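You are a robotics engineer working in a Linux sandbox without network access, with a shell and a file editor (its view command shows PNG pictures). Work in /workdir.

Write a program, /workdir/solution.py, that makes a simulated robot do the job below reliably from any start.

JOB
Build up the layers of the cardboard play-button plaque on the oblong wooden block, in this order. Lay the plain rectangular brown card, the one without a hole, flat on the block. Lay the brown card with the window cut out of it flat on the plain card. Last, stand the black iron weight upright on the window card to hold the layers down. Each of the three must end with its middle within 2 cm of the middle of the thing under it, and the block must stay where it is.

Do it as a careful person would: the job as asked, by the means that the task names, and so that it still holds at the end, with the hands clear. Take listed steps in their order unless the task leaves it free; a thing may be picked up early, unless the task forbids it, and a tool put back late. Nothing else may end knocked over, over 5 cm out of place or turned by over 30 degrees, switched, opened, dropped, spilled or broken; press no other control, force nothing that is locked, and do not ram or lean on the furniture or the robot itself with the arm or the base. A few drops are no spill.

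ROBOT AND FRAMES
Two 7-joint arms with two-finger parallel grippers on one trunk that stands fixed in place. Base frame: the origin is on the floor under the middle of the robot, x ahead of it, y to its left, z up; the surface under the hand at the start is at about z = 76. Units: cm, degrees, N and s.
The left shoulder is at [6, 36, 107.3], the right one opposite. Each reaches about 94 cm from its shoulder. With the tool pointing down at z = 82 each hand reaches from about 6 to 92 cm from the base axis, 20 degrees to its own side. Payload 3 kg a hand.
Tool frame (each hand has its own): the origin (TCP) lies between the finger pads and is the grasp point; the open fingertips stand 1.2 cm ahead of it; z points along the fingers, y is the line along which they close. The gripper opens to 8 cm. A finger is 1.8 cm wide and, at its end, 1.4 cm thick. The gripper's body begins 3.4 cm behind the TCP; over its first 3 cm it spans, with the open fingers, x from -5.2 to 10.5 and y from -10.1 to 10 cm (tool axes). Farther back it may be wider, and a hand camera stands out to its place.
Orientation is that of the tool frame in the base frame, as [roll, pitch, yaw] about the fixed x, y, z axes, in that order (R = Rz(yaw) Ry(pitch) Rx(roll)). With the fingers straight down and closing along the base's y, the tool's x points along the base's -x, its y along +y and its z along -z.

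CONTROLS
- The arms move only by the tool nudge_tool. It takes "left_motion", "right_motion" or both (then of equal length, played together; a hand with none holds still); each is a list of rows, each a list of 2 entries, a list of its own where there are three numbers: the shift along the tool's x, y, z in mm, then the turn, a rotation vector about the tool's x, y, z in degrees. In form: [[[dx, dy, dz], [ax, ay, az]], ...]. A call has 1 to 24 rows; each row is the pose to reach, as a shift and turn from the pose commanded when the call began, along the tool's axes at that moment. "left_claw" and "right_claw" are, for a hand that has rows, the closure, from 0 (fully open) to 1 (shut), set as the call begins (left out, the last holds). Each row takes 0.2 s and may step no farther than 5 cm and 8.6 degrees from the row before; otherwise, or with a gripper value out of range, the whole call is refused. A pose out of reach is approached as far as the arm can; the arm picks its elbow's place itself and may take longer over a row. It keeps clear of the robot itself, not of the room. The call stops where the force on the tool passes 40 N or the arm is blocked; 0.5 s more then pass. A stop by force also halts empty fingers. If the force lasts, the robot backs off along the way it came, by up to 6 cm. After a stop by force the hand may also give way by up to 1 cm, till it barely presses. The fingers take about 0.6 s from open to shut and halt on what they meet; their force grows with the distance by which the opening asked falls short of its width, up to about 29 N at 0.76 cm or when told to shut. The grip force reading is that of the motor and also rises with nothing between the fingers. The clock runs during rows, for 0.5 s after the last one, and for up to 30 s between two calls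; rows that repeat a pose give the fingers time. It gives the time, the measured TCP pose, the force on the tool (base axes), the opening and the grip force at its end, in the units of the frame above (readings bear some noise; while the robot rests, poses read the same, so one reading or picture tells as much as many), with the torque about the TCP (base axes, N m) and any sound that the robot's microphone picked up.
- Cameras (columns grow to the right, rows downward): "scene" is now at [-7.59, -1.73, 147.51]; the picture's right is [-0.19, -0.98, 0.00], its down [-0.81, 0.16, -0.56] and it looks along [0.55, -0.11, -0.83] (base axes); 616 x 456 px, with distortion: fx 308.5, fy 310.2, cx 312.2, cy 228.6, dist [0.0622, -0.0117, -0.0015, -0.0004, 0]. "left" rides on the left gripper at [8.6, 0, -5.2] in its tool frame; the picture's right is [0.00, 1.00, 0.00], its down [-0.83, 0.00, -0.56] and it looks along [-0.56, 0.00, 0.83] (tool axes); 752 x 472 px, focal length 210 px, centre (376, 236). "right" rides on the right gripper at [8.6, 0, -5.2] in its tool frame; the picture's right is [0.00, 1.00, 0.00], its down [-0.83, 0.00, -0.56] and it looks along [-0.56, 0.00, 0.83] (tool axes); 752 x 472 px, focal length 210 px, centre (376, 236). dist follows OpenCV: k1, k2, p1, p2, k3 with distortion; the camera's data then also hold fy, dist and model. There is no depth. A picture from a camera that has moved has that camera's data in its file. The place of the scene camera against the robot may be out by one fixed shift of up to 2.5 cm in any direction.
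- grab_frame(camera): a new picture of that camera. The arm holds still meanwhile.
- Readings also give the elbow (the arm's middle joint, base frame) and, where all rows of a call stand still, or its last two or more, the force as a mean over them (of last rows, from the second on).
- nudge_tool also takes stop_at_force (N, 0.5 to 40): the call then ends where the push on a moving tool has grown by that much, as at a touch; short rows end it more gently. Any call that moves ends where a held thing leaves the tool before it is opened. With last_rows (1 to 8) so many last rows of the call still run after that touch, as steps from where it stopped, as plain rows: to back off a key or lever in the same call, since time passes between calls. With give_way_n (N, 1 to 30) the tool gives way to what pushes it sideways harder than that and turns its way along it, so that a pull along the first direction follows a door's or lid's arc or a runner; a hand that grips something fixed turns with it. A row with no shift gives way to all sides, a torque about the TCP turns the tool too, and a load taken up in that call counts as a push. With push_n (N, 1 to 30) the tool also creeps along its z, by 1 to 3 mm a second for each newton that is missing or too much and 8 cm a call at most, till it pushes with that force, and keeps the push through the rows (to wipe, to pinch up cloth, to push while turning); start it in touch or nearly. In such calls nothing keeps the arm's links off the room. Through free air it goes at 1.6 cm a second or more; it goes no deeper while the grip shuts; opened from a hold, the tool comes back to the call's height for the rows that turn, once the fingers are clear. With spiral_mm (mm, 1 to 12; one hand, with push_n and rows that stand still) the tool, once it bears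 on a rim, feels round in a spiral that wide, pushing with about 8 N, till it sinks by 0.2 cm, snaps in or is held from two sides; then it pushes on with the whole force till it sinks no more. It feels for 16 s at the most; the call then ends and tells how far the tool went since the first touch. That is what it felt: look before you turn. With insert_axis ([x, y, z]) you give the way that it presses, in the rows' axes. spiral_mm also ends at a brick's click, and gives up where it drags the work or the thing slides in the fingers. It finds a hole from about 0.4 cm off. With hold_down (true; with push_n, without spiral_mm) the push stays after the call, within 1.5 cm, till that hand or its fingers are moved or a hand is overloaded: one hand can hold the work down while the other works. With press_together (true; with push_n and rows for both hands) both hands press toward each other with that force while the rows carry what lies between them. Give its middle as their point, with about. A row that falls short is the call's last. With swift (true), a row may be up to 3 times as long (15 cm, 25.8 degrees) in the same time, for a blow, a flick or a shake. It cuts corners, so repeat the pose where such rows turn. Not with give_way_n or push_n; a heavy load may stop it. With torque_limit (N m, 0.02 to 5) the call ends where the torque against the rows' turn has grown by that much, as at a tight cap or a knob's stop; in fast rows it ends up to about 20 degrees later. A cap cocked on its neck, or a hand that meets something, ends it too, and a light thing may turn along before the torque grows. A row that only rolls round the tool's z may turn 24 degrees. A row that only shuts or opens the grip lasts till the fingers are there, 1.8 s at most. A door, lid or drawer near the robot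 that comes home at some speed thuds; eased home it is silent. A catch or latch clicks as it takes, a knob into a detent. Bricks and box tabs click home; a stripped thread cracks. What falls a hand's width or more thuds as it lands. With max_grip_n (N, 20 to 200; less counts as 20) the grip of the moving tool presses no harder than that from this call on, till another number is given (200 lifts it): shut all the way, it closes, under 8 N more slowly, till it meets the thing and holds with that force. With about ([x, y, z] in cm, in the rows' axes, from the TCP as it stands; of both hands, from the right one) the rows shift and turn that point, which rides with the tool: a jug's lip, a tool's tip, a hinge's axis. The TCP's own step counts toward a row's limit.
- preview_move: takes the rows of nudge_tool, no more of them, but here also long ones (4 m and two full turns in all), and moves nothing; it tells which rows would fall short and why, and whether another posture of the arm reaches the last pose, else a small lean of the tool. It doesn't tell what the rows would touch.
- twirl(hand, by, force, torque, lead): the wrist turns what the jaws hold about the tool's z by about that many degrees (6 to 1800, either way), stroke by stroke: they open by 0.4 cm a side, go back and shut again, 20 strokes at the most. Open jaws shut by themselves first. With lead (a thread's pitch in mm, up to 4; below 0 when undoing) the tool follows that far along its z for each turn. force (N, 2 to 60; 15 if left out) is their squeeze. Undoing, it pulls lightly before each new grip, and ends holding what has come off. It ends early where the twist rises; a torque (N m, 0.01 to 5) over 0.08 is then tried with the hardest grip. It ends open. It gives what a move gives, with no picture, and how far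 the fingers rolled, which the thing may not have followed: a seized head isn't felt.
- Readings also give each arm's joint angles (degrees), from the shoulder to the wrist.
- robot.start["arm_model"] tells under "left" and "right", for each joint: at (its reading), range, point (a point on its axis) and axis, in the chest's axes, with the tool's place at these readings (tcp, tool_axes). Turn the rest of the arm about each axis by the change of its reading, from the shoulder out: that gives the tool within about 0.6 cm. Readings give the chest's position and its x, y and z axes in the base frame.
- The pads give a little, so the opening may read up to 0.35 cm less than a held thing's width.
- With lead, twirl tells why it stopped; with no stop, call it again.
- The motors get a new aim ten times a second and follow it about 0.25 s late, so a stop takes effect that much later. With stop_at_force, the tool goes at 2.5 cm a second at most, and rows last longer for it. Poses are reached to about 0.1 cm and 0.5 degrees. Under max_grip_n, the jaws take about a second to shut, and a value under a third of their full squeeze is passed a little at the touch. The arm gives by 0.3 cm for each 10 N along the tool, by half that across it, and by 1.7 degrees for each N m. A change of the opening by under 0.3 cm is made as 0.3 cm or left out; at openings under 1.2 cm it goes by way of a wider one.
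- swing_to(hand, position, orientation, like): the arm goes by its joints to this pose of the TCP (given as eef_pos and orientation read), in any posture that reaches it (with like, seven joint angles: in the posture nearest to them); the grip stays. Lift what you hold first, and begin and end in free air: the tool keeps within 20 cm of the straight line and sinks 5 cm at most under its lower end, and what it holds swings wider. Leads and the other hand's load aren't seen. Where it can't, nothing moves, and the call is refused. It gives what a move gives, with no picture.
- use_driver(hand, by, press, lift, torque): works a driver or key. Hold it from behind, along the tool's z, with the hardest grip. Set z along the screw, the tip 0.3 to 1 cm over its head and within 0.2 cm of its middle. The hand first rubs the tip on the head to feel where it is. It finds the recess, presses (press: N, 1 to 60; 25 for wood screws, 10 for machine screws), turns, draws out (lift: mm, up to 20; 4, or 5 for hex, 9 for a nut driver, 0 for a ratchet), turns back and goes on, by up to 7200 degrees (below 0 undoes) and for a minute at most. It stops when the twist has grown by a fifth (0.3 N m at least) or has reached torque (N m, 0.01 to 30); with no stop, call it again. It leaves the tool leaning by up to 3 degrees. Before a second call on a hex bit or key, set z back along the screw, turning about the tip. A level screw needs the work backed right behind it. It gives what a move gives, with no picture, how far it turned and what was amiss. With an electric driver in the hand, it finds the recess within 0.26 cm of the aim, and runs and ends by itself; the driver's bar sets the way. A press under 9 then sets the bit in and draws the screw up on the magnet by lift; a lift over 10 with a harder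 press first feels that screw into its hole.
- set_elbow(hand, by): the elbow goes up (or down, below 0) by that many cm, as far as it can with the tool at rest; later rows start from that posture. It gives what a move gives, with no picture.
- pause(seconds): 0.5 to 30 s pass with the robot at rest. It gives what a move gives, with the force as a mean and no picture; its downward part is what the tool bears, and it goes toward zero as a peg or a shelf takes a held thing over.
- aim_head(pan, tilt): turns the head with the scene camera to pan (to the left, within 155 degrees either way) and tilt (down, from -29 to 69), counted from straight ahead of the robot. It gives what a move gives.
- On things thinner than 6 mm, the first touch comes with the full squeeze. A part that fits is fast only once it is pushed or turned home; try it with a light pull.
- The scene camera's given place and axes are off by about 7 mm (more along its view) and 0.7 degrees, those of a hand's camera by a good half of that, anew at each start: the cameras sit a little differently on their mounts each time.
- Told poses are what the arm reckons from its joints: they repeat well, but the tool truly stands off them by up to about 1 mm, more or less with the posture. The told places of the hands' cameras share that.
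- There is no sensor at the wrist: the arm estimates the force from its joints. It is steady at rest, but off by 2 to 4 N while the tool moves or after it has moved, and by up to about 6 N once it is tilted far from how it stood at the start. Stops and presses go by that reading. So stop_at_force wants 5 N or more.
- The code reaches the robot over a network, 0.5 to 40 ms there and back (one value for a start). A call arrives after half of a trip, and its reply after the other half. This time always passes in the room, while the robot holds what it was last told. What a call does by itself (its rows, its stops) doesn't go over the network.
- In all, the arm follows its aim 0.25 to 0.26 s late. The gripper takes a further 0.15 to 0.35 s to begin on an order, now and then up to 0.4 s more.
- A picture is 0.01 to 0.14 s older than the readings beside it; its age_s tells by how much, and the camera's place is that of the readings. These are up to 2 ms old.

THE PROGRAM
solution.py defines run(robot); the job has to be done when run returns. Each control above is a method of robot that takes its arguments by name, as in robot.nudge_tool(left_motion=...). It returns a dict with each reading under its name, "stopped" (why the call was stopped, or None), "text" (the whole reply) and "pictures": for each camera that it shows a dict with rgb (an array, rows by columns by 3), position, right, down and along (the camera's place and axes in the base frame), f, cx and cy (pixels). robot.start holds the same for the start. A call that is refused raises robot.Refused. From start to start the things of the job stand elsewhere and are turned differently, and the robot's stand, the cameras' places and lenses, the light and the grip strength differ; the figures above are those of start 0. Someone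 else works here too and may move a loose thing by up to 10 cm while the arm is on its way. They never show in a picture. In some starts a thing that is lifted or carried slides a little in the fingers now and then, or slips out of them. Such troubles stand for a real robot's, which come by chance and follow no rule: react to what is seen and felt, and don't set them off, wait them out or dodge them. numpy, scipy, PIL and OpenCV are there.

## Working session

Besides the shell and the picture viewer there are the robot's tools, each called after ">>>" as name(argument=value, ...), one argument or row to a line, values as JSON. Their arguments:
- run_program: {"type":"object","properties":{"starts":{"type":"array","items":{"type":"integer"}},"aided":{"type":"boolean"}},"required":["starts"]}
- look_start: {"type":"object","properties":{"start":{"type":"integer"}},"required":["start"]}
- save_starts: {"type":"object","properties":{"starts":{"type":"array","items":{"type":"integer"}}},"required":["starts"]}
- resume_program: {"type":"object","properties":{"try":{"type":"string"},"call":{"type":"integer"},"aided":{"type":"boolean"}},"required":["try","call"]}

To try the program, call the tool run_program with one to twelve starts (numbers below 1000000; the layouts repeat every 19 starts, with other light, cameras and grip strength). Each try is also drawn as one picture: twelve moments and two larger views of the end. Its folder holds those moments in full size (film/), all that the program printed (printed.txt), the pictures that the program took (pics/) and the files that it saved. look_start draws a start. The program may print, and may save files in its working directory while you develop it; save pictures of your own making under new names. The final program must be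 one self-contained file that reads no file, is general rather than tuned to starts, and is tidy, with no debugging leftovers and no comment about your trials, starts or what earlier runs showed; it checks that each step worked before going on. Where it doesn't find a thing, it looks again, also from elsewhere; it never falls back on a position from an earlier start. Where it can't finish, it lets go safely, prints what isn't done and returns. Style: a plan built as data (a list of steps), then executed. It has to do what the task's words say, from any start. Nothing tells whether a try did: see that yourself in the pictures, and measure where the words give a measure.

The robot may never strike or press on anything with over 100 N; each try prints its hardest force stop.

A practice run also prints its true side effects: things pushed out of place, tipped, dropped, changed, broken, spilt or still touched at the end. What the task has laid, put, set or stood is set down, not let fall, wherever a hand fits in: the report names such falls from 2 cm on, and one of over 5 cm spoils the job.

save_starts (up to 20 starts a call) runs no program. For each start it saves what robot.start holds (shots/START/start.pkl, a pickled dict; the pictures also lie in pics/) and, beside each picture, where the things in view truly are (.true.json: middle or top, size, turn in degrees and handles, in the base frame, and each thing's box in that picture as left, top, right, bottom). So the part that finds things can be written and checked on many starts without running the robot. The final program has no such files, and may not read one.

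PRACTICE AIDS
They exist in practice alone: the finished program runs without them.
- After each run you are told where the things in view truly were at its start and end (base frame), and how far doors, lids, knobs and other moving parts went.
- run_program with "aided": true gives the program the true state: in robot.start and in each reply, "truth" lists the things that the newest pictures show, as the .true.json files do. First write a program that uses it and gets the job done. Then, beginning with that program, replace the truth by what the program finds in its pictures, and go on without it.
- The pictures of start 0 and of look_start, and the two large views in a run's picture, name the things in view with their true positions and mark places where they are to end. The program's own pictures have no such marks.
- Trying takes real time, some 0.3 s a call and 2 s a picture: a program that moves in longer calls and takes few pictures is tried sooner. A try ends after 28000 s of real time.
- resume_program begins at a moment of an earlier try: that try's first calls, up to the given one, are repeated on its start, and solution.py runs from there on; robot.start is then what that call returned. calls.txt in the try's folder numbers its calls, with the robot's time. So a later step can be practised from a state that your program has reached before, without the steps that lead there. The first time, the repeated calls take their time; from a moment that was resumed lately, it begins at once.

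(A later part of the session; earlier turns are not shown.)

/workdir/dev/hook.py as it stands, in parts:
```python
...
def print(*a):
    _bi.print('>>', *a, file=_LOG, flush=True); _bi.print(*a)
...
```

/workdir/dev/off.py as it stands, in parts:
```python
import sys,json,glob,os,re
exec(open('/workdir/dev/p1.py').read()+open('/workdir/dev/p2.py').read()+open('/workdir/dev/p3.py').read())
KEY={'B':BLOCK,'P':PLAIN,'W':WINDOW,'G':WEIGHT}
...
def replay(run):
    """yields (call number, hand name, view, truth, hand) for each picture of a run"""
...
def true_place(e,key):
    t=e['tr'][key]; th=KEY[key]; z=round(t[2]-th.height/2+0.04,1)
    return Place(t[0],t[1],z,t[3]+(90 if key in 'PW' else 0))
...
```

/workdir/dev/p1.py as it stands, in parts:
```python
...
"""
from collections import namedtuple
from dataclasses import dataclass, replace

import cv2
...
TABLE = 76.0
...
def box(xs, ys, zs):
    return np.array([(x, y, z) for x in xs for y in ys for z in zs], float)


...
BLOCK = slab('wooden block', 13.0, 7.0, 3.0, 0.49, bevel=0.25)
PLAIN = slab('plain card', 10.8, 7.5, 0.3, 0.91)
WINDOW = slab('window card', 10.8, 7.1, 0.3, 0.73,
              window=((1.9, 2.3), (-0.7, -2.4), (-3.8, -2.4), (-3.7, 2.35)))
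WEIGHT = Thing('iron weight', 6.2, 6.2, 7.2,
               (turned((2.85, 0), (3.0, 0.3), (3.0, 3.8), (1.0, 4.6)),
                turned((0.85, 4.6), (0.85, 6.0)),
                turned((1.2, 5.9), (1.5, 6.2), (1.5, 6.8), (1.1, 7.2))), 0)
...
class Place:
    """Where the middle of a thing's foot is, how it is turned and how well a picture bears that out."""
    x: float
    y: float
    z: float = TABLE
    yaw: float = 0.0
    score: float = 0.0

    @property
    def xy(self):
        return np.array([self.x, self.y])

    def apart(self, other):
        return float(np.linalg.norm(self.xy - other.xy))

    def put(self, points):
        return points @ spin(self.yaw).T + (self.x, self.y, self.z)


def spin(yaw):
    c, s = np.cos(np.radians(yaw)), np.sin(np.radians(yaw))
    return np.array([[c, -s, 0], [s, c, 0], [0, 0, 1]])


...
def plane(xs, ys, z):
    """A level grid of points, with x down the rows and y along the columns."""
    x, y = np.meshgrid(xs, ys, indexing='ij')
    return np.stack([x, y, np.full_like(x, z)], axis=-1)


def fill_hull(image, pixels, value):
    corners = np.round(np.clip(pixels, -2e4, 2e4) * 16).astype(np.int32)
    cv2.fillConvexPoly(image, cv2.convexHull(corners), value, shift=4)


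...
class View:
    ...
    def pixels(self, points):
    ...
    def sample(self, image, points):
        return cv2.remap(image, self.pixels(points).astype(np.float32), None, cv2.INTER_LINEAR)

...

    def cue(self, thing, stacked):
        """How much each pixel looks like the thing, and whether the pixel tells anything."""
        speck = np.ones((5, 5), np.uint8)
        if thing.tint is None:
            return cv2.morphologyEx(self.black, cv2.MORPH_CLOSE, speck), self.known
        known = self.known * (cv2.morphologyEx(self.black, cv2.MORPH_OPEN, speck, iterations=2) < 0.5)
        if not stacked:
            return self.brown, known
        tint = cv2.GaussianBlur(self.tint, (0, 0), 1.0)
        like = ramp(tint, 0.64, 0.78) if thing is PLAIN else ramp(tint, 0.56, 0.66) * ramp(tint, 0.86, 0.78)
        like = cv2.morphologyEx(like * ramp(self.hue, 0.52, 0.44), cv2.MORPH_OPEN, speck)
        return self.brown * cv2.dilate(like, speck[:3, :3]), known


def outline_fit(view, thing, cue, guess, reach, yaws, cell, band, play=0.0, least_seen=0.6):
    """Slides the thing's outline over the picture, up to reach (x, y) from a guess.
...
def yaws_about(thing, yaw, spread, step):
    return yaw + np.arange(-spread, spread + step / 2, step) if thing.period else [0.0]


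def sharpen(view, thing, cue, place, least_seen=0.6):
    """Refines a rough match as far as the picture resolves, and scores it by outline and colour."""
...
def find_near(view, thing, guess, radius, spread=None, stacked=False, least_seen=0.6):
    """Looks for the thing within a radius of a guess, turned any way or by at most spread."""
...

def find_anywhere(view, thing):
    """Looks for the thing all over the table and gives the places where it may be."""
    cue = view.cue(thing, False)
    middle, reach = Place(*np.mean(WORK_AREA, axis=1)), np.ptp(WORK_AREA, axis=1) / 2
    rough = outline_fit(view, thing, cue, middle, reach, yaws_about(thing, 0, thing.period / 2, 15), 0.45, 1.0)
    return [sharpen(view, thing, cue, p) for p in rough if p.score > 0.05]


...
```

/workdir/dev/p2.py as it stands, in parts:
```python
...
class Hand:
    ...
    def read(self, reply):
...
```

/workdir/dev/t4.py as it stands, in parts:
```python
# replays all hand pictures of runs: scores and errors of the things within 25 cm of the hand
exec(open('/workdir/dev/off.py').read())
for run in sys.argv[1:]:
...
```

```bash
cd /workdir; for s in 7; do echo == $s; awk '/stand the weight/{f=1} f' runs/009_start$s/log.txt | cut -c1-230 | head -24; done; echo == 5; grep -B12 -m1 "nothing is there" runs/009_start5/log.txt | cut -c1-190; echo == 13; grep -B6 -m1 "slipped" runs/009_start13/log.txt | cut -c1-190; echo == 3; grep -B4 -m1 "slipped" runs/009_start3/log.txt | cut -c1-190; echo == 14;  grep -B5 -m1 "slipped" runs/009_start14/log.txt | cut -c1-190
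```

```text
== 7
>> step: stand the weight on the window card
49 nudg r t58 64.33 -9.94 89.03 yaw0.1 Fz -1.7 gap 7.94 0.1  
50 nudg r t60 52.05 -33.23 92.26 yaw0.2 Fz -0.3 gap 7.94 0.0  
      see iron weight 52.60 -33.70 76.0 yaw 0.0 s 0.99
52 nudg r t64 52.63 -33.82 84.86 yaw-0.4 Fz 0.5 gap 7.94 0.1  
      see iron weight 52.38 -33.74 76.0 yaw 0.0 s 0.92
54 nudg r t66 52.43 -33.76 81.9 yaw0.0 Fz -0.4 gap 7.94 0.1  
      see iron weight 52.27 -33.74 76.0 yaw 0.0 s 0.98
56 nudg r t69 52.4 -33.76 81.92 yaw0.1 Fz 1.3 gap 3.15 30.9  
57 nudg r t70 52.4 -33.78 82.93 yaw0.0 Fz -9.5 gap 3.15 30.8  {'G': [52.5, -33.8, 80.6, -38.0, 0]}
58 nudg r t71 58.08 -26.77 82.88 yaw0.0 Fz -10.8 gap 3.15 30.8  {'G': [58.1, -26.8, 80.6, -38.0, 0]}
59 nudg r t72 61.0 -18.2 83.09 yaw0.1 Fz 2.4 gap 3.15 30.6  {'G': [60.9, -18.2, 79.6, -38.0, 0]}
60 nudg r t73 60.76 -18.44 86.03 yaw0.1 Fz -11.4 gap 3.11 30.6  {'G': [60.7, -18.4, 82.5, -38.0, 0]}
61 nudg r t75 63.78 -9.93 86.22 yaw-0.1 Fz -10.4 gap 3.11 31.3  {'P': [66.8, -3.6, 77.9, -101.0, 25], 'W': [66.1, -3.1, 78.0, -103.0, 25], 'G': [63.6, -9.9, 82.6, -40.0, 0], 'B': [64.0, -9.8, 77.5, -1.0, 0]}
63 nudg r t76 63.74 -9.9 86.21 yaw0.1 Fz -8.6 gap 3.11 31.1 TOUCH 
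64 nudg r t77 63.67 -9.89 86.24 yaw0.0 Fz -8.8 gap 3.11 30.8 TOUCH {'G': [63.5, -9.9, 82.6, -40.0, 0]}
65 nudg r t79 63.76 -9.88 86.26 yaw0.1 Fz -2.1 gap 7.94 0.0  {'G': [63.7, -9.8, 82.6, -40.0, 0]}
66 nudg r t80 63.75 -9.92 95.7 yaw0.2 Fz -2.7 gap 7.94 0.0  
      see iron weight 63.36 -9.76 79.6 yaw 0.0 s 0.97
68 nudg r t83 37.86 -45.85 110.1 yaw0.1 Fz -0.7 gap 7.94 0.1  
>> done: all three layers are in place
== 5
      see iron weight 54.52 -16.46 76.0 yaw 0.0 s 1.00
66 nudg r t93 54.59 -16.41 84.81 yaw0.0 Fz -1.0 gap 8.01 0.1  
      see iron weight 54.48 -16.46 76.0 yaw 0.0 s 0.99
68 nudg r t95 54.42 -16.42 81.97 yaw0.1 Fz 1.0 gap 8.01 0.0  
      see iron weight 54.33 -16.46 76.0 yaw 0.0 s 0.96
70 nudg r t97 54.41 -16.42 81.97 yaw0.0 Fz 1.1 gap 3.14 44.3  {'G': [54.4, -16.4, 79.6, 143.0, 0]}
71 nudg r t98 54.43 -16.48 83.02 yaw0.0 Fz -7.2 gap 3.14 44.2  {'G': [54.4, -16.5, 80.7, 143.0, 0]}
72 nudg r t100 64.37 -15.68 82.94 yaw0.1 Fz -9.7 gap 3.14 44.2  {'G': [64.4, -15.7, 80.6, 143.0, 0]}
73 nudg r t101 65.57 -13.01 82.92 yaw0.1 Fz -10.9 gap 3.14 43.7  {'G': [65.6, -13.1, 80.6, 143.0, 0]}
74 nudg r t102 65.51 -13.12 86.32 yaw0.0 Fz -11.2 gap 3.14 44.2  {'G': [65.5, -13.2, 83.9, 143.0, 0]}
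75 nudg r t103 69.31 -4.97 86.31 yaw-0.4 Fz -8.7 gap 3.14 44.0  {'G': [69.3, -5.0, 83.9, 142.0, 0]}
77 nudg r t105 69.23 -4.98 85.49 yaw0.1 Fz -3.4 gap 3.14 43.8  {'G': [69.2, -5.0, 83.1, 143.0, 0]}
>> trouble: nothing is there to set the iron weight on
== 13
35 nudg r t45 43.01 0.88 77.24 yaw0.5 Fz 0.0 gap 7.36 17.7  
36 nudg r t46 43.02 0.82 78.18 yaw0.5 Fz -1.6 gap 7.36 17.9  {'P': [42.9, 0.9, 77.1, -90.0, 0]}
37 nudg r t48 53.52 0.53 78.33 yaw0.1 Fz -0.2 gap 7.36 17.5  {'P': [53.4, 0.6, 77.2, -90.0, 0]}
38 nudg r t48 55.03 -0.99 78.3 yaw0.1 Fz 0.1 gap 7.36 18.1  {'P': [54.9, -0.9, 77.2, -90.0, 0]}
39 nudg r t49 55.07 -0.95 80.86 yaw0.1 Fz -0.3 gap 7.36 18.1  {'P': [54.9, -0.9, 79.8, -90.0, 0]}
40 nudg r t51 64.2 -10.1 80.91 yaw-0.3 Fz -0.7 gap 6.79 0.1  {'P': [65.0, -10.0, 79.1, -91.0, 0]}
>> trouble: the plain card slipped out of the fingers
== 3
24 nudg r t29 37.54 -3.88 77.22 yaw-2.9 Fz 0.7 gap 7.99 0.1 TOUCH 
      see plain card 37.55 -3.83 76.0 yaw -3.0 s 0.89
26 nudg r t31 37.54 -3.87 77.22 yaw-2.9 Fz 0.7 gap 7.34 17.6  {'P': [37.5, -3.9, 76.1, -93.0, 0]}
27 nudg r t32 37.56 -3.92 78.23 yaw-2.9 Fz -0.7 gap 7.45 0.3  {'P': [37.5, -3.9, 77.1, -93.0, 0]}
>> trouble: the plain card slipped out of the fingers
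== 14
66 nudg r t85 59.59 -25.84 82.03 yaw0.2 Fz 1.1 gap 7.99 0.0  
      see iron weight 59.60 -25.91 76.0 yaw 0.0 s 0.94
68 nudg r t88 59.59 -25.88 82.01 yaw-0.2 Fz 2.2 gap 3.12 39.4  
69 nudg r t89 59.65 -25.97 83.06 yaw-0.1 Fz -11.2 gap 3.12 38.4  {'G': [59.6, -26.0, 80.7, 118.0, 0]}
70 nudg r t90 67.56 -15.21 82.97 yaw0.2 Fz 0.2 gap 0.0 29.9 ): the held thing left the tool; the commanded pose is now the measured one {'G': [63.2, -19.7, 79.6, 122.0, 0]}
>> trouble: the iron weight slipped out of the fingers
```

```bash
cd /workdir && cat > dev/slides.py <<'E'
# in-hand offsets of the carried thing (truth minus TCP) along every carry
import json,glob,sys,numpy as np
for f in sorted(sum((glob.glob(f'/workdir/runs/{a}*/raw.jsonl') for a in sys.argv[1:]),[])):
    ref=None
    for l in open(f):
        e=json.loads(l); h=e['h']
        if h+'_eef_pos' not in e or e['name']!='nudge_tool' or not e['tr']: continue
        p=np.array(e[h+'_eef_pos']); gap=e[h+'_finger_gap']; F=e[h+'_gripper_force']
        if gap>7.85: ref=None; continue
        if ref is None:
            k=min('PWG',key=lambda k:np.linalg.norm(np.array(e['tr'].get(k,[0,0,0])[:2])-p[:2])); t0=e['clock']; ref=np.array(e['tr'][k][:3])-p; y0=e['tr'][k][3]-e[h+'_orientation'][2]; lastp=p; way=0; continue
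        way+=np.linalg.norm(p-lastp); lastp=p
        o=np.array(e['tr'][k][:3])-p; dy=(e['tr'][k][3]-e[h+'_orientation'][2]-y0+180)%360-180
        if np.linalg.norm(o-ref)>0.33 or F<5 or abs(dy)>3:
            print(f.split('/')[-2],e['n'],k,'t+%.1f'%(e['clock']-t0),'way %.0f'%way,'slide',np.round(o-ref,1),'dyaw %.0f'%dy,'tilt',e['tr'][k][4],'z',p[2],'gap',gap,F); ref=o; y0+=dy
E
python3 dev/slides.py 006 007 008 009; grep -A3 -m1 "slipped" runs/009_start3/log.txt | cut -c1-190; grep -n -i "slid\|slip\|thud" runs/009_start{3,7,9,13,14}/*.txt | grep -v "log.txt" | cut -c1-200 | head; ls runs/009_start7
```

```text
008_start1 24 P t+6.0 way 33 slide [ 0.6 -0.  -0.1] dyaw 0 tilt 0 z 80.86 gap 7.35 19.5
009_start13 40 P t+5.9 way 29 slide [ 0.9  0.1 -0.7] dyaw -0 tilt 0 z 80.91 gap 6.79 0.1
009_start14 51 W t+4.3 way 25 slide [-0.5  0.1 -0. ] dyaw -0 tilt 1 z 78.35 gap 6.98 18.5
009_start14 70 G t+2.7 way 14 slide [-4.4 -4.5 -1. ] dyaw 4 tilt 0 z 82.97 gap 0.0 29.9
009_start3 27 P t+0.9 way 1 slide [-0.  0. -0.] dyaw 0 tilt 0 z 78.23 gap 7.45 0.3
009_start3 72 W t+2.6 way 16 slide [-0.5  0.  -0. ] dyaw -0 tilt 0 z 78.23 gap 6.95 20.1
009_start7 42 W t+5.4 way 32 slide [-0.6  0.  -0.1] dyaw -1 tilt 1 z 81.21 gap 6.96 17.8
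009_start7 59 G t+3.6 way 19 slide [-0.2 -0.1 -1.2] dyaw 0 tilt 0 z 83.09 gap 3.15 30.6
009_start9 31 P t+5.6 way 27 slide [ 0.4  0.  -0.1] dyaw 0 tilt 0 z 81.02 gap 7.36 17.6
>> trouble: the plain card slipped out of the fingers
28 nudg r t34 37.58 -3.81 78.23 yaw-2.9 Fz -0.8 gap 7.99 0.1  {'P': [37.5, -3.8, 76.1, -93.0, 0]}
29 nudg r t36 37.47 -3.85 92.0 yaw-2.8 Fz 0.3 gap 7.99 0.0  
30 nudg r t37 43.93 -21.96 109.09 yaw0.1 Fz -0.3 gap 7.99 0.0  
runs/009_start3/printed.txt:4:trouble: the plain card slipped out of the fingers
runs/009_start13/printed.txt:4:trouble: the plain card slipped out of the fingers
runs/009_start14/printed.txt:6:trouble: the iron weight slipped out of the fingers
calls.txt
film
film.png
log.txt
pics
printed.txt
raw.jsonl
solution.py
start.json
```

```bash
cd /workdir && mkdir -p dev/v1 && cp dev/p?.py dev/v1/ && python3 - <<'E'
p=open('dev/p1.py').read()
p=p.replace("from collections import namedtuple\n","from collections import namedtuple\nfrom copy import copy\n")
p=p.replace('''    yaw: float = 0.0
    score: float = 0.0

    @property''','''    yaw: float = 0.0
    score: float = 0.0
    slope: float = 0.0          # how steeply it leans
    downhill: float = 0.0       # the direction in which it falls away

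    @property''')
p=p.replace('''        return points @ spin(self.yaw).T + (self.x, self.y, self.z)
''','''        tilt = Rotation.from_rotvec(spin(self.downhill)[:, 1] * self.slope, degrees=True).as_matrix()
        return points @ (tilt @ spin(self.yaw)).T + (self.x, self.y, self.z)
''')
p=p.replace('''    def cue(self, thing, stacked):''','''    def without(self, places, margin=0.3):
        """The same view, in which the pixels of these things (and a margin round them) tell nothing."""
        view = copy(self)
        view.known = self.known.copy()
        for thing, place in places.items():
            cover = np.ones_like(self.known)
            for part in thing.parts:
                fill_hull(cover, self.pixels(place.put(grown(part, margin))), 0)
            if thing.window is not None:
                fill_hull(cover, self.pixels(place.put(grown(thing.window, -1.5 * margin))), 1)
            view.known *= cover
        return view

    def cue(self, thing, stacked):''')
p=p.replace('''def fill_hull(image''','''def grown(points, margin):
    """A convex point set, widened sideways by about a margin."""
    middle = (points.max(axis=0) + points.min(axis=0)) / 2
    return points + (points - middle) * (1, 1, 0) * margin / np.maximum(np.ptp(points, axis=0) / 2, 0.1)


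def fill_hull(image''')
p=p.replace('''def find_anywhere(view, thing):''','''def find_held(view, thing, guess):
    """Looks for a thing between the fingers, where it may have slid or sunk."""
    sags = np.arange(0, 2.2, 0.3) if thing is WEIGHT else (0.0,)
    cue = view.cue(thing, True)
    return max((sharpen(view, thing, cue, replace(guess, z=guess.z - sag), 0.4) for sag in sags), key=lambda p: p.score)


def find_leaning(view, thing, block, top):
    """Looks for a card that has one end on the table and rests on an edge of the block."""
    cue, rise, fits = view.cue(thing, True), top - TABLE, []
    for side, edge in zip((0, 90, 180, 270), (BLOCK.length / 2, BLOCK.width / 2) * 2):
        downhill = block.yaw + side
        for turn, extent in ((0, thing.length), (90, thing.width)):
            for share in (0.6, 0.75, 0.9):
                slope = np.arcsin(rise / (share * extent))
                x, y = block.xy + spin(downhill)[:2, 0] * (edge + (share - 0.5) * extent * np.cos(slope))
                guess = Place(x, y, TABLE + rise / share / 2, 0, 0, np.degrees(slope), downhill)
                yaws = [downhill + turn + flip + a for flip in range(0, thing.period, 180) for a in range(-36, 37, 12)]
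                fits += outline_fit(view, thing, cue, guess, np.abs(spin(downhill)[:2, :2]) @ (1.2, 5), yaws, 0.3, 0.9)[:1]
    return max((sharpen(view, thing, cue, p) for p in sorted(fits, key=lambda p: -p.score)[:3]), key=lambda p: p.score)


def shows(view, card, place):
    """The shares of the card's colour on its face and in a band round it, where these can be seen."""
    like, known = view.cue(card, True)
    spots = plane(np.arange(-8, 8, 0.2), np.arange(-6.4, 6.4, 0.2), card.height)
    outside = np.max(np.abs(spots[..., :2]) - (card.length / 2, card.width / 2), axis=-1)
    spots = place.put(spots)
    seen, coloured = view.sample(known, spots) > 0.5, view.sample(like, spots)
    zones = seen & (outside < -0.4), seen & (outside > 0.7) & (outside < 1.7)
    return [float(coloured[zone].mean()) if zone.sum() > 40 else None for zone in zones]


def find_anywhere(view, thing):''')
open('dev/p1.py','w').write(p)
E
cat > dev/t5.py <<'E'
# in-hand fits and layer checks on recorded pictures
exec(open('/workdir/dev/off.py').read())
import time
for run in sys.argv[1:]:
  seen=set()
  for n,h,v,e,hand in replay(run):
    if h=='scene' or n>110: continue
    v=v(); T={k:true_place(e,k) for k in e['tr']}
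    if hand.gap<7.8:
        k=min('PWG',key=lambda k:np.linalg.norm(T[k].xy-hand.position[:2])); t=KEY[k]
        g=Place(*hand.position[:2],hand.position[2]-(6.0 if k=='G' else 1.25),T[k].yaw)
        t0=time.time(); f=find_held(v,t,g)
        print(run[-7:],n,'held',k,'err %.2f %.2f %.2f sag %.1f s %.2f'%(f.x-T[k].x,f.y-T[k].y,f.z-T[k].z,g.z-f.z,f.score),'%.2fs'%(time.time()-t0))
    elif 'B' in T and np.linalg.norm(T['B'].xy-hand.position[:2])<4 and T['W'].z>78:
        top={KEY[k]:T[k] for k in 'G' if T[k].z>78}
        if len(top) in seen: continue
        seen.add(len(top)); r=lambda a:[x if x is None else round(x,2) for x in a]
        print(run[-7:],n,'G' if top else '-','W',r(shows(v.without(top),WINDOW,T['W'])),'P',r(shows(v.without({**top,WINDOW:T['W']}),PLAIN,T['P'])))
E
python3 dev/t5.py 009_start2 009_start3 009_start6 009_start7 009_start8 009_start9 009_start10 009_start14 009_start15
```

```text
_start2 23 held P err 0.35 -0.01 -0.07 sag 0.0 s 0.88 0.15s
_start2 45 held P err -0.17 0.47 1.06 sag 0.0 s 0.01 0.14s
_start2 49 - W [0.69, 0.0] P [1.0, 0.0]
_start2 65 held G err 0.06 0.04 -0.06 sag 0.0 s 0.86 0.60s
_start2 69 G W [0.77, 0.0] P [1.0, 0.0]
_start3 54 held P err 0.26 0.07 -0.05 sag 0.0 s 0.89 0.15s
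_start3 76 held P err -0.58 0.65 0.94 sag 0.0 s -0.03 0.15s
_start3 80 - W [0.71, 0.0] P [1.0, 0.0]
_start3 96 held G err -0.06 0.07 0.02 sag 0.0 s 0.95 2.51s
_start3 100 G W [0.74, 0.0] P [1.0, 0.0]
_start6 35 held P err 0.23 -0.13 -0.11 sag 0.0 s 0.93 0.15s
_start6 56 held W err 0.11 0.01 -0.10 sag 0.0 s 0.92 0.15s
_start6 60 - W [0.69, 0.0] P [1.0, 0.0]
_start6 78 held G err -0.02 -0.00 -0.04 sag 0.0 s 0.85 0.56s
_start6 82 G W [0.77, 0.0] P [None, 0.0]
_start7 23 held P err 0.31 0.01 -0.18 sag 0.0 s 0.87 0.15s
_start7 43 held P err -0.26 0.61 0.96 sag 0.0 s -0.00 0.15s
_start7 47 - W [0.69, 0.0] P [1.0, 0.0]
_start7 62 held G err -0.10 0.03 0.04 sag 1.2 s 0.89 2.58s
_start8 34 held P err 0.37 -0.07 0.04 sag 0.0 s 0.91 0.16s
_start8 58 held W err 0.15 0.02 0.03 sag 0.0 s 0.92 0.16s
_start8 62 - W [0.67, 0.01] P [1.0, 0.0]
_start8 78 held W err -1.04 -1.36 5.80 sag 0.0 s -0.98 0.17s
_start8 82 G W [0.89, 0.0] P [None, 0.0]
_start9 32 held P err 0.21 -0.10 0.06 sag 0.0 s 0.85 0.16s
_start9 53 held P err -0.24 0.50 0.89 sag 0.0 s -0.06 0.16s
_start9 57 - W [0.71, 0.01] P [1.0, 0.0]
_start9 72 held G err -0.09 -0.00 0.00 sag 0.0 s 0.85 0.55s
_start9 76 G W [0.84, 0.01] P [None, 0.0]
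start10 25 held P err 0.25 0.01 -0.04 sag 0.0 s 0.92 0.15s
start10 46 held W err 0.20 0.08 -0.11 sag 0.0 s 0.92 0.16s
start10 50 - W [0.69, 0.01] P [1.0, 0.0]
start10 72 held G err 0.06 -0.04 0.01 sag 0.0 s 0.88 0.54s
start10 76 G W [0.77, 0.01] P [1.0, 0.0]
start14 25 held P err 0.30 -0.04 -0.01 sag 0.0 s 0.88 0.15s
start14 54 held W err 0.35 -0.02 0.05 sag 0.0 s 0.80 0.17s
start14 58 - W [0.68, 0.0] P [1.0, 0.0]
start14 93 held G err 0.06 -0.06 -0.11 sag 0.0 s 0.95 2.62s
start14 97 G W [0.83, 0.0] P [1.0, 0.0]
start15 30 held P err 0.34 -0.05 -0.11 sag 0.0 s 0.90 0.14s
start15 52 held W err 0.15 0.01 -0.01 sag 0.0 s 0.92 0.15s
start15 56 - W [0.7, 0.0] P [1.0, 0.0]
start15 72 held G err 0.09 -0.09 -0.05 sag 0.0 s 0.95 2.39s
start15 76 G W [0.84, 0.0] P [1.0, 0.0]
```

```bash
cd /workdir && python3 - <<'E'
p=open('dev/p1.py').read()
a=p.index("    sags = np.arange(0, 2.2, 0.3)"); b=p.index("def find_leaning")
p=p[:a]+'''    sags = np.arange(0, 2.2, 0.3) if thing is WEIGHT else (0.0,)
    cue, yaws = view.cue(thing, True), yaws_about(thing, guess.yaw, 9, 1.5)
    return max((outline_fit(view, thing, cue, replace(guess, z=guess.z - sag), (2.5, 2.5), yaws, 0.15, 0.7, 0.25, 0.4)[0]
                for sag in sags), key=lambda p: p.score)


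'''+p[b:]
open('dev/p1.py','w').write(p)
E
cat > dev/t6.py <<'E'
exec(open('/workdir/dev/off.py').read())
import time
for run in sys.argv[1:]:
  seen=set(); out=[]
  for n,h,v,e,hand in replay(run):
    if h=='scene' or n>110: continue
    v=v(); T={k:true_place(e,k) for k in e['tr']}
    if hand.gap<7.8:
        k='G' if hand.gap<5 else 'W' if hand.gap<7.15 else 'P'; t=KEY[k]
        g=Place(*hand.position[:2],hand.position[2]-(6.0 if k=='G' else 1.25),T[k].yaw); f=find_held(v,t,g)
        out.append('h%s %.1f,%.1f sag%.1f s%.2f'%(k,f.x-T[k].x,f.y-T[k].y,g.z-f.z,f.score))
    elif 'B' in T and np.linalg.norm(T['B'].xy-hand.position[:2])<4 and hand.position[2]>86:
        top={KEY[k]:T[k] for k in 'PWG' if T[k].z>78.5}
        if len(top) in seen: continue
        seen.add(len(top)); k='BPWW'[len(top)]; t=KEY[k]
        s=T[k].put(box(np.linspace(-.44,.44,21)*t.length,(-.41*t.width,.41*t.width),(t.height,)))[None]; ti=v.sample(v.tint,s)[v.sample(v.cue(t,True)[1],s)>.5]
        f=find_near(v.without(top),BLOCK,T['B'],11,None,False,0.25)
        out.append('%s%.2f B %.1f,%.1f s%.2f'%(k,np.median(ti),f.x-T['B'].x,f.y-T['B'].y,f.score))
  print(run[-2:],' | '.join(out))
E
python3 dev/t6.py 009_start2 009_start3 009_start5 009_start6 009_start7 009_start8 009_start9 009_start10 009_start11 009_start14 009_start15 008_start4 008_start12 008_start16; grep -h -A1 "TOUCH" runs/009_start{2,6,10}/log.txt | grep TOUCH | cut -c1-70
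```

```text
t2 B0.52 B 0.2,-0.1 s0.99 | hP 0.1,-0.0 sag0.0 s0.87 | P0.90 B 0.1,0.0 s0.84 | hW 0.0,-0.0 sag0.0 s0.90 | W0.73 B 0.2,0.0 s0.77 | hG 0.1,0.0 sag0.0 s0.85 | W0.72 B 0.1,-0.1 s0.76
t3 B0.49 B 0.1,0.2 s0.99 | hP 0.0,0.1 sag0.0 s0.87 | P0.90 B 0.0,0.2 s0.85 | hW -0.1,-0.0 sag0.0 s0.86 | W0.73 B 0.0,-0.0 s0.58 | hG -0.2,0.1 sag0.0 s0.92 | W0.72 B 0.2,0.2 s0.65
t5 B0.50 B 0.2,0.1 s0.99 | hP 0.2,0.0 sag0.0 s0.91 | P0.89 B 0.3,0.0 s0.85 | hW -0.1,-0.0 sag0.0 s0.87 | W0.73 B 0.2,-0.1 s0.78 | hG 0.0,0.0 sag0.0 s0.87
t6 B0.52 B 0.1,0.1 s0.99 | hP 0.1,-0.1 sag0.0 s0.89 | P0.91 B 0.3,-0.0 s0.84 | hW 0.0,0.0 sag0.0 s0.89 | W0.73 B 0.3,-0.1 s0.77 | hG -0.0,-0.0 sag0.0 s0.85 | W0.74 B 0.1,0.0 s0.83
t7 B0.51 B 0.1,0.0 s0.99 | hP -0.0,0.0 sag0.0 s0.86 | P0.90 B 0.2,0.0 s0.84 | hW 0.1,-0.0 sag0.0 s0.86 | W0.73 B 0.1,-0.1 s0.66 | hG -0.2,-0.0 sag1.2 s0.87
t8 B0.52 B 0.3,0.0 s0.99 | hP 0.2,-0.1 sag0.0 s0.89 | P0.90 B 0.3,-0.0 s0.83 | hW -0.0,-0.0 sag0.0 s0.88 | W0.74 B 0.2,-0.2 s0.84 | hG -0.0,-0.0 sag0.0 s0.85 | W0.72 B 0.2,-0.1 s0.77
t9 B0.51 B 0.3,0.1 s0.99 | hP -0.1,-0.0 sag0.0 s0.82 | P0.88 B 0.3,-0.0 s0.94 | hW -0.0,0.0 sag0.0 s0.89 | W0.73 B 0.2,-0.0 s0.93 | hG -0.0,0.0 sag0.0 s0.83 | W0.70 B 0.2,0.0 s0.92
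10 B0.50 B 0.2,0.1 s0.99 | hP 0.1,0.0 sag0.0 s0.88 | P0.89 B 0.2,0.0 s0.87 | hW 0.0,0.0 sag0.0 s0.89 | W0.72 B 0.1,0.0 s0.87 | hG 0.2,-0.0 sag0.0 s0.86 | W0.72 B 0.1,0.1 s0.87
11 B0.52 B 0.2,0.0 s0.99 | hP 0.1,-0.0 sag0.0 s0.88 | P0.89 B 0.2,0.0 s0.83 | hW 0.1,-0.0 sag0.0 s0.89 | W0.74 B 0.2,0.0 s0.80 | hG 0.1,0.0 sag0.0 s0.80 | W0.73 B 0.1,0.1 s0.77
14 B0.51 B 0.1,-0.1 s0.99 | hP 0.0,-0.0 sag0.0 s0.86 | P0.88 B 0.1,-0.1 s0.84 | hW 0.2,-0.1 sag0.0 s0.78 | W0.73 B 0.3,-0.1 s0.71 | hG 0.1,-0.0 sag0.0 s0.92 | W0.70 B 0.2,-0.1 s0.67
15 B0.53 B 0.2,-0.1 s0.99 | hP 0.1,-0.0 sag0.0 s0.86 | P0.89 B 0.2,-0.1 s0.84 | hW 0.1,0.1 sag0.0 s0.88 | W0.72 B 0.1,-0.0 s0.82 | hG 0.2,-0.0 sag0.0 s0.93 | W0.71 B 0.3,-0.3 s0.83
t4 B0.52 B 0.0,-0.1 s0.99 | hP 0.0,-0.1 sag0.0 s0.88 | P0.91 B 0.0,-0.1 s0.83 | hW -0.2,0.0 sag0.0 s0.78 | W0.76 B 0.3,0.0 s0.89 | hG -0.1,-0.1 sag0.0 s0.95 | W0.72 B 0.1,-0.1 s0.80
12 B0.51 B 0.2,0.1 s0.99 | hP 0.1,0.1 sag0.0 s0.87 | P0.88 B 0.2,0.0 s0.82 | hW 0.1,-0.1 sag0.0 s0.89 | W0.72 B 0.3,-0.0 s0.79 | hG 0.1,-0.0 sag0.0 s0.80 | W0.72 B 0.2,0.0 s0.80
16 B0.50 B 0.3,0.1 s0.99 | hG -0.1,0.0 sag0.0 s0.97 | hP 0.1,0.0 sag0.0 s0.90 | P0.89 B 0.1,-0.0 s0.85 | hW 0.2,0.0 sag0.0 s0.87 | W0.74 B 0.3,0.0 s0.84 | hG 0.2,0.0 sag0.0 s0.82 | W0.72 B 0.2,-0.1 s0.82
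17 nudg r t21 54.14 -6.09 77.27 yaw0.5 Fz -1.0 gap 8.0 0.0 TOUCH 
24 nudg r t28 69.18 -5.01 80.24 yaw0.1 Fz 0.7 gap 7.35 18.2 TOUCH {'P'
37 nudg l t48 59.17 19.97 77.23 yaw-1.1 Fz 0.7 gap 8.0 0.0 TOUCH 
46 nudg l t59 69.11 -5.16 80.5 yaw0.3 Fz 1.6 gap 6.97 17.3 TOUCH {'P':
66 nudg r t86 69.1 -5.0 85.38 yaw0.0 Fz -8.0 gap 3.15 36.5 TOUCH {'G':
27 nudg l t34 37.82 9.89 77.2 yaw-1.5 Fz 1.0 gap 8.01 0.0 TOUCH 
36 nudg l t44 59.12 -4.99 80.16 yaw0.2 Fz 0.1 gap 7.36 18.4 TOUCH {'P'
48 nudg l t58 49.12 19.96 77.19 yaw-0.3 Fz -0.2 gap 8.01 0.2 TOUCH 
57 nudg l t68 59.29 -5.06 80.41 yaw0.8 Fz -0.8 gap 6.97 17.4 TOUCH {'P
79 nudg r t98 59.33 -4.98 85.44 yaw0.1 Fz -9.4 gap 3.14 36.9 TOUCH {'P
17 nudg r t23 42.09 6.38 77.24 yaw0.0 Fz 2.2 gap 8.0 0.0 TOUCH 
26 nudg r t34 64.24 -14.92 80.21 yaw0.0 Fz 1.8 gap 7.37 17.8 TOUCH {'P
38 nudg r t48 54.04 10.06 77.23 yaw0.0 Fz 2.6 gap 8.0 0.1 TOUCH 
47 nudg r t58 64.4 -14.95 80.48 yaw0.0 Fz 1.9 gap 6.94 18.0 TOUCH {'W'
73 nudg r t86 64.42 -14.84 85.48 yaw-0.1 Fz -6.7 gap 3.12 32.8 TOUCH {
```

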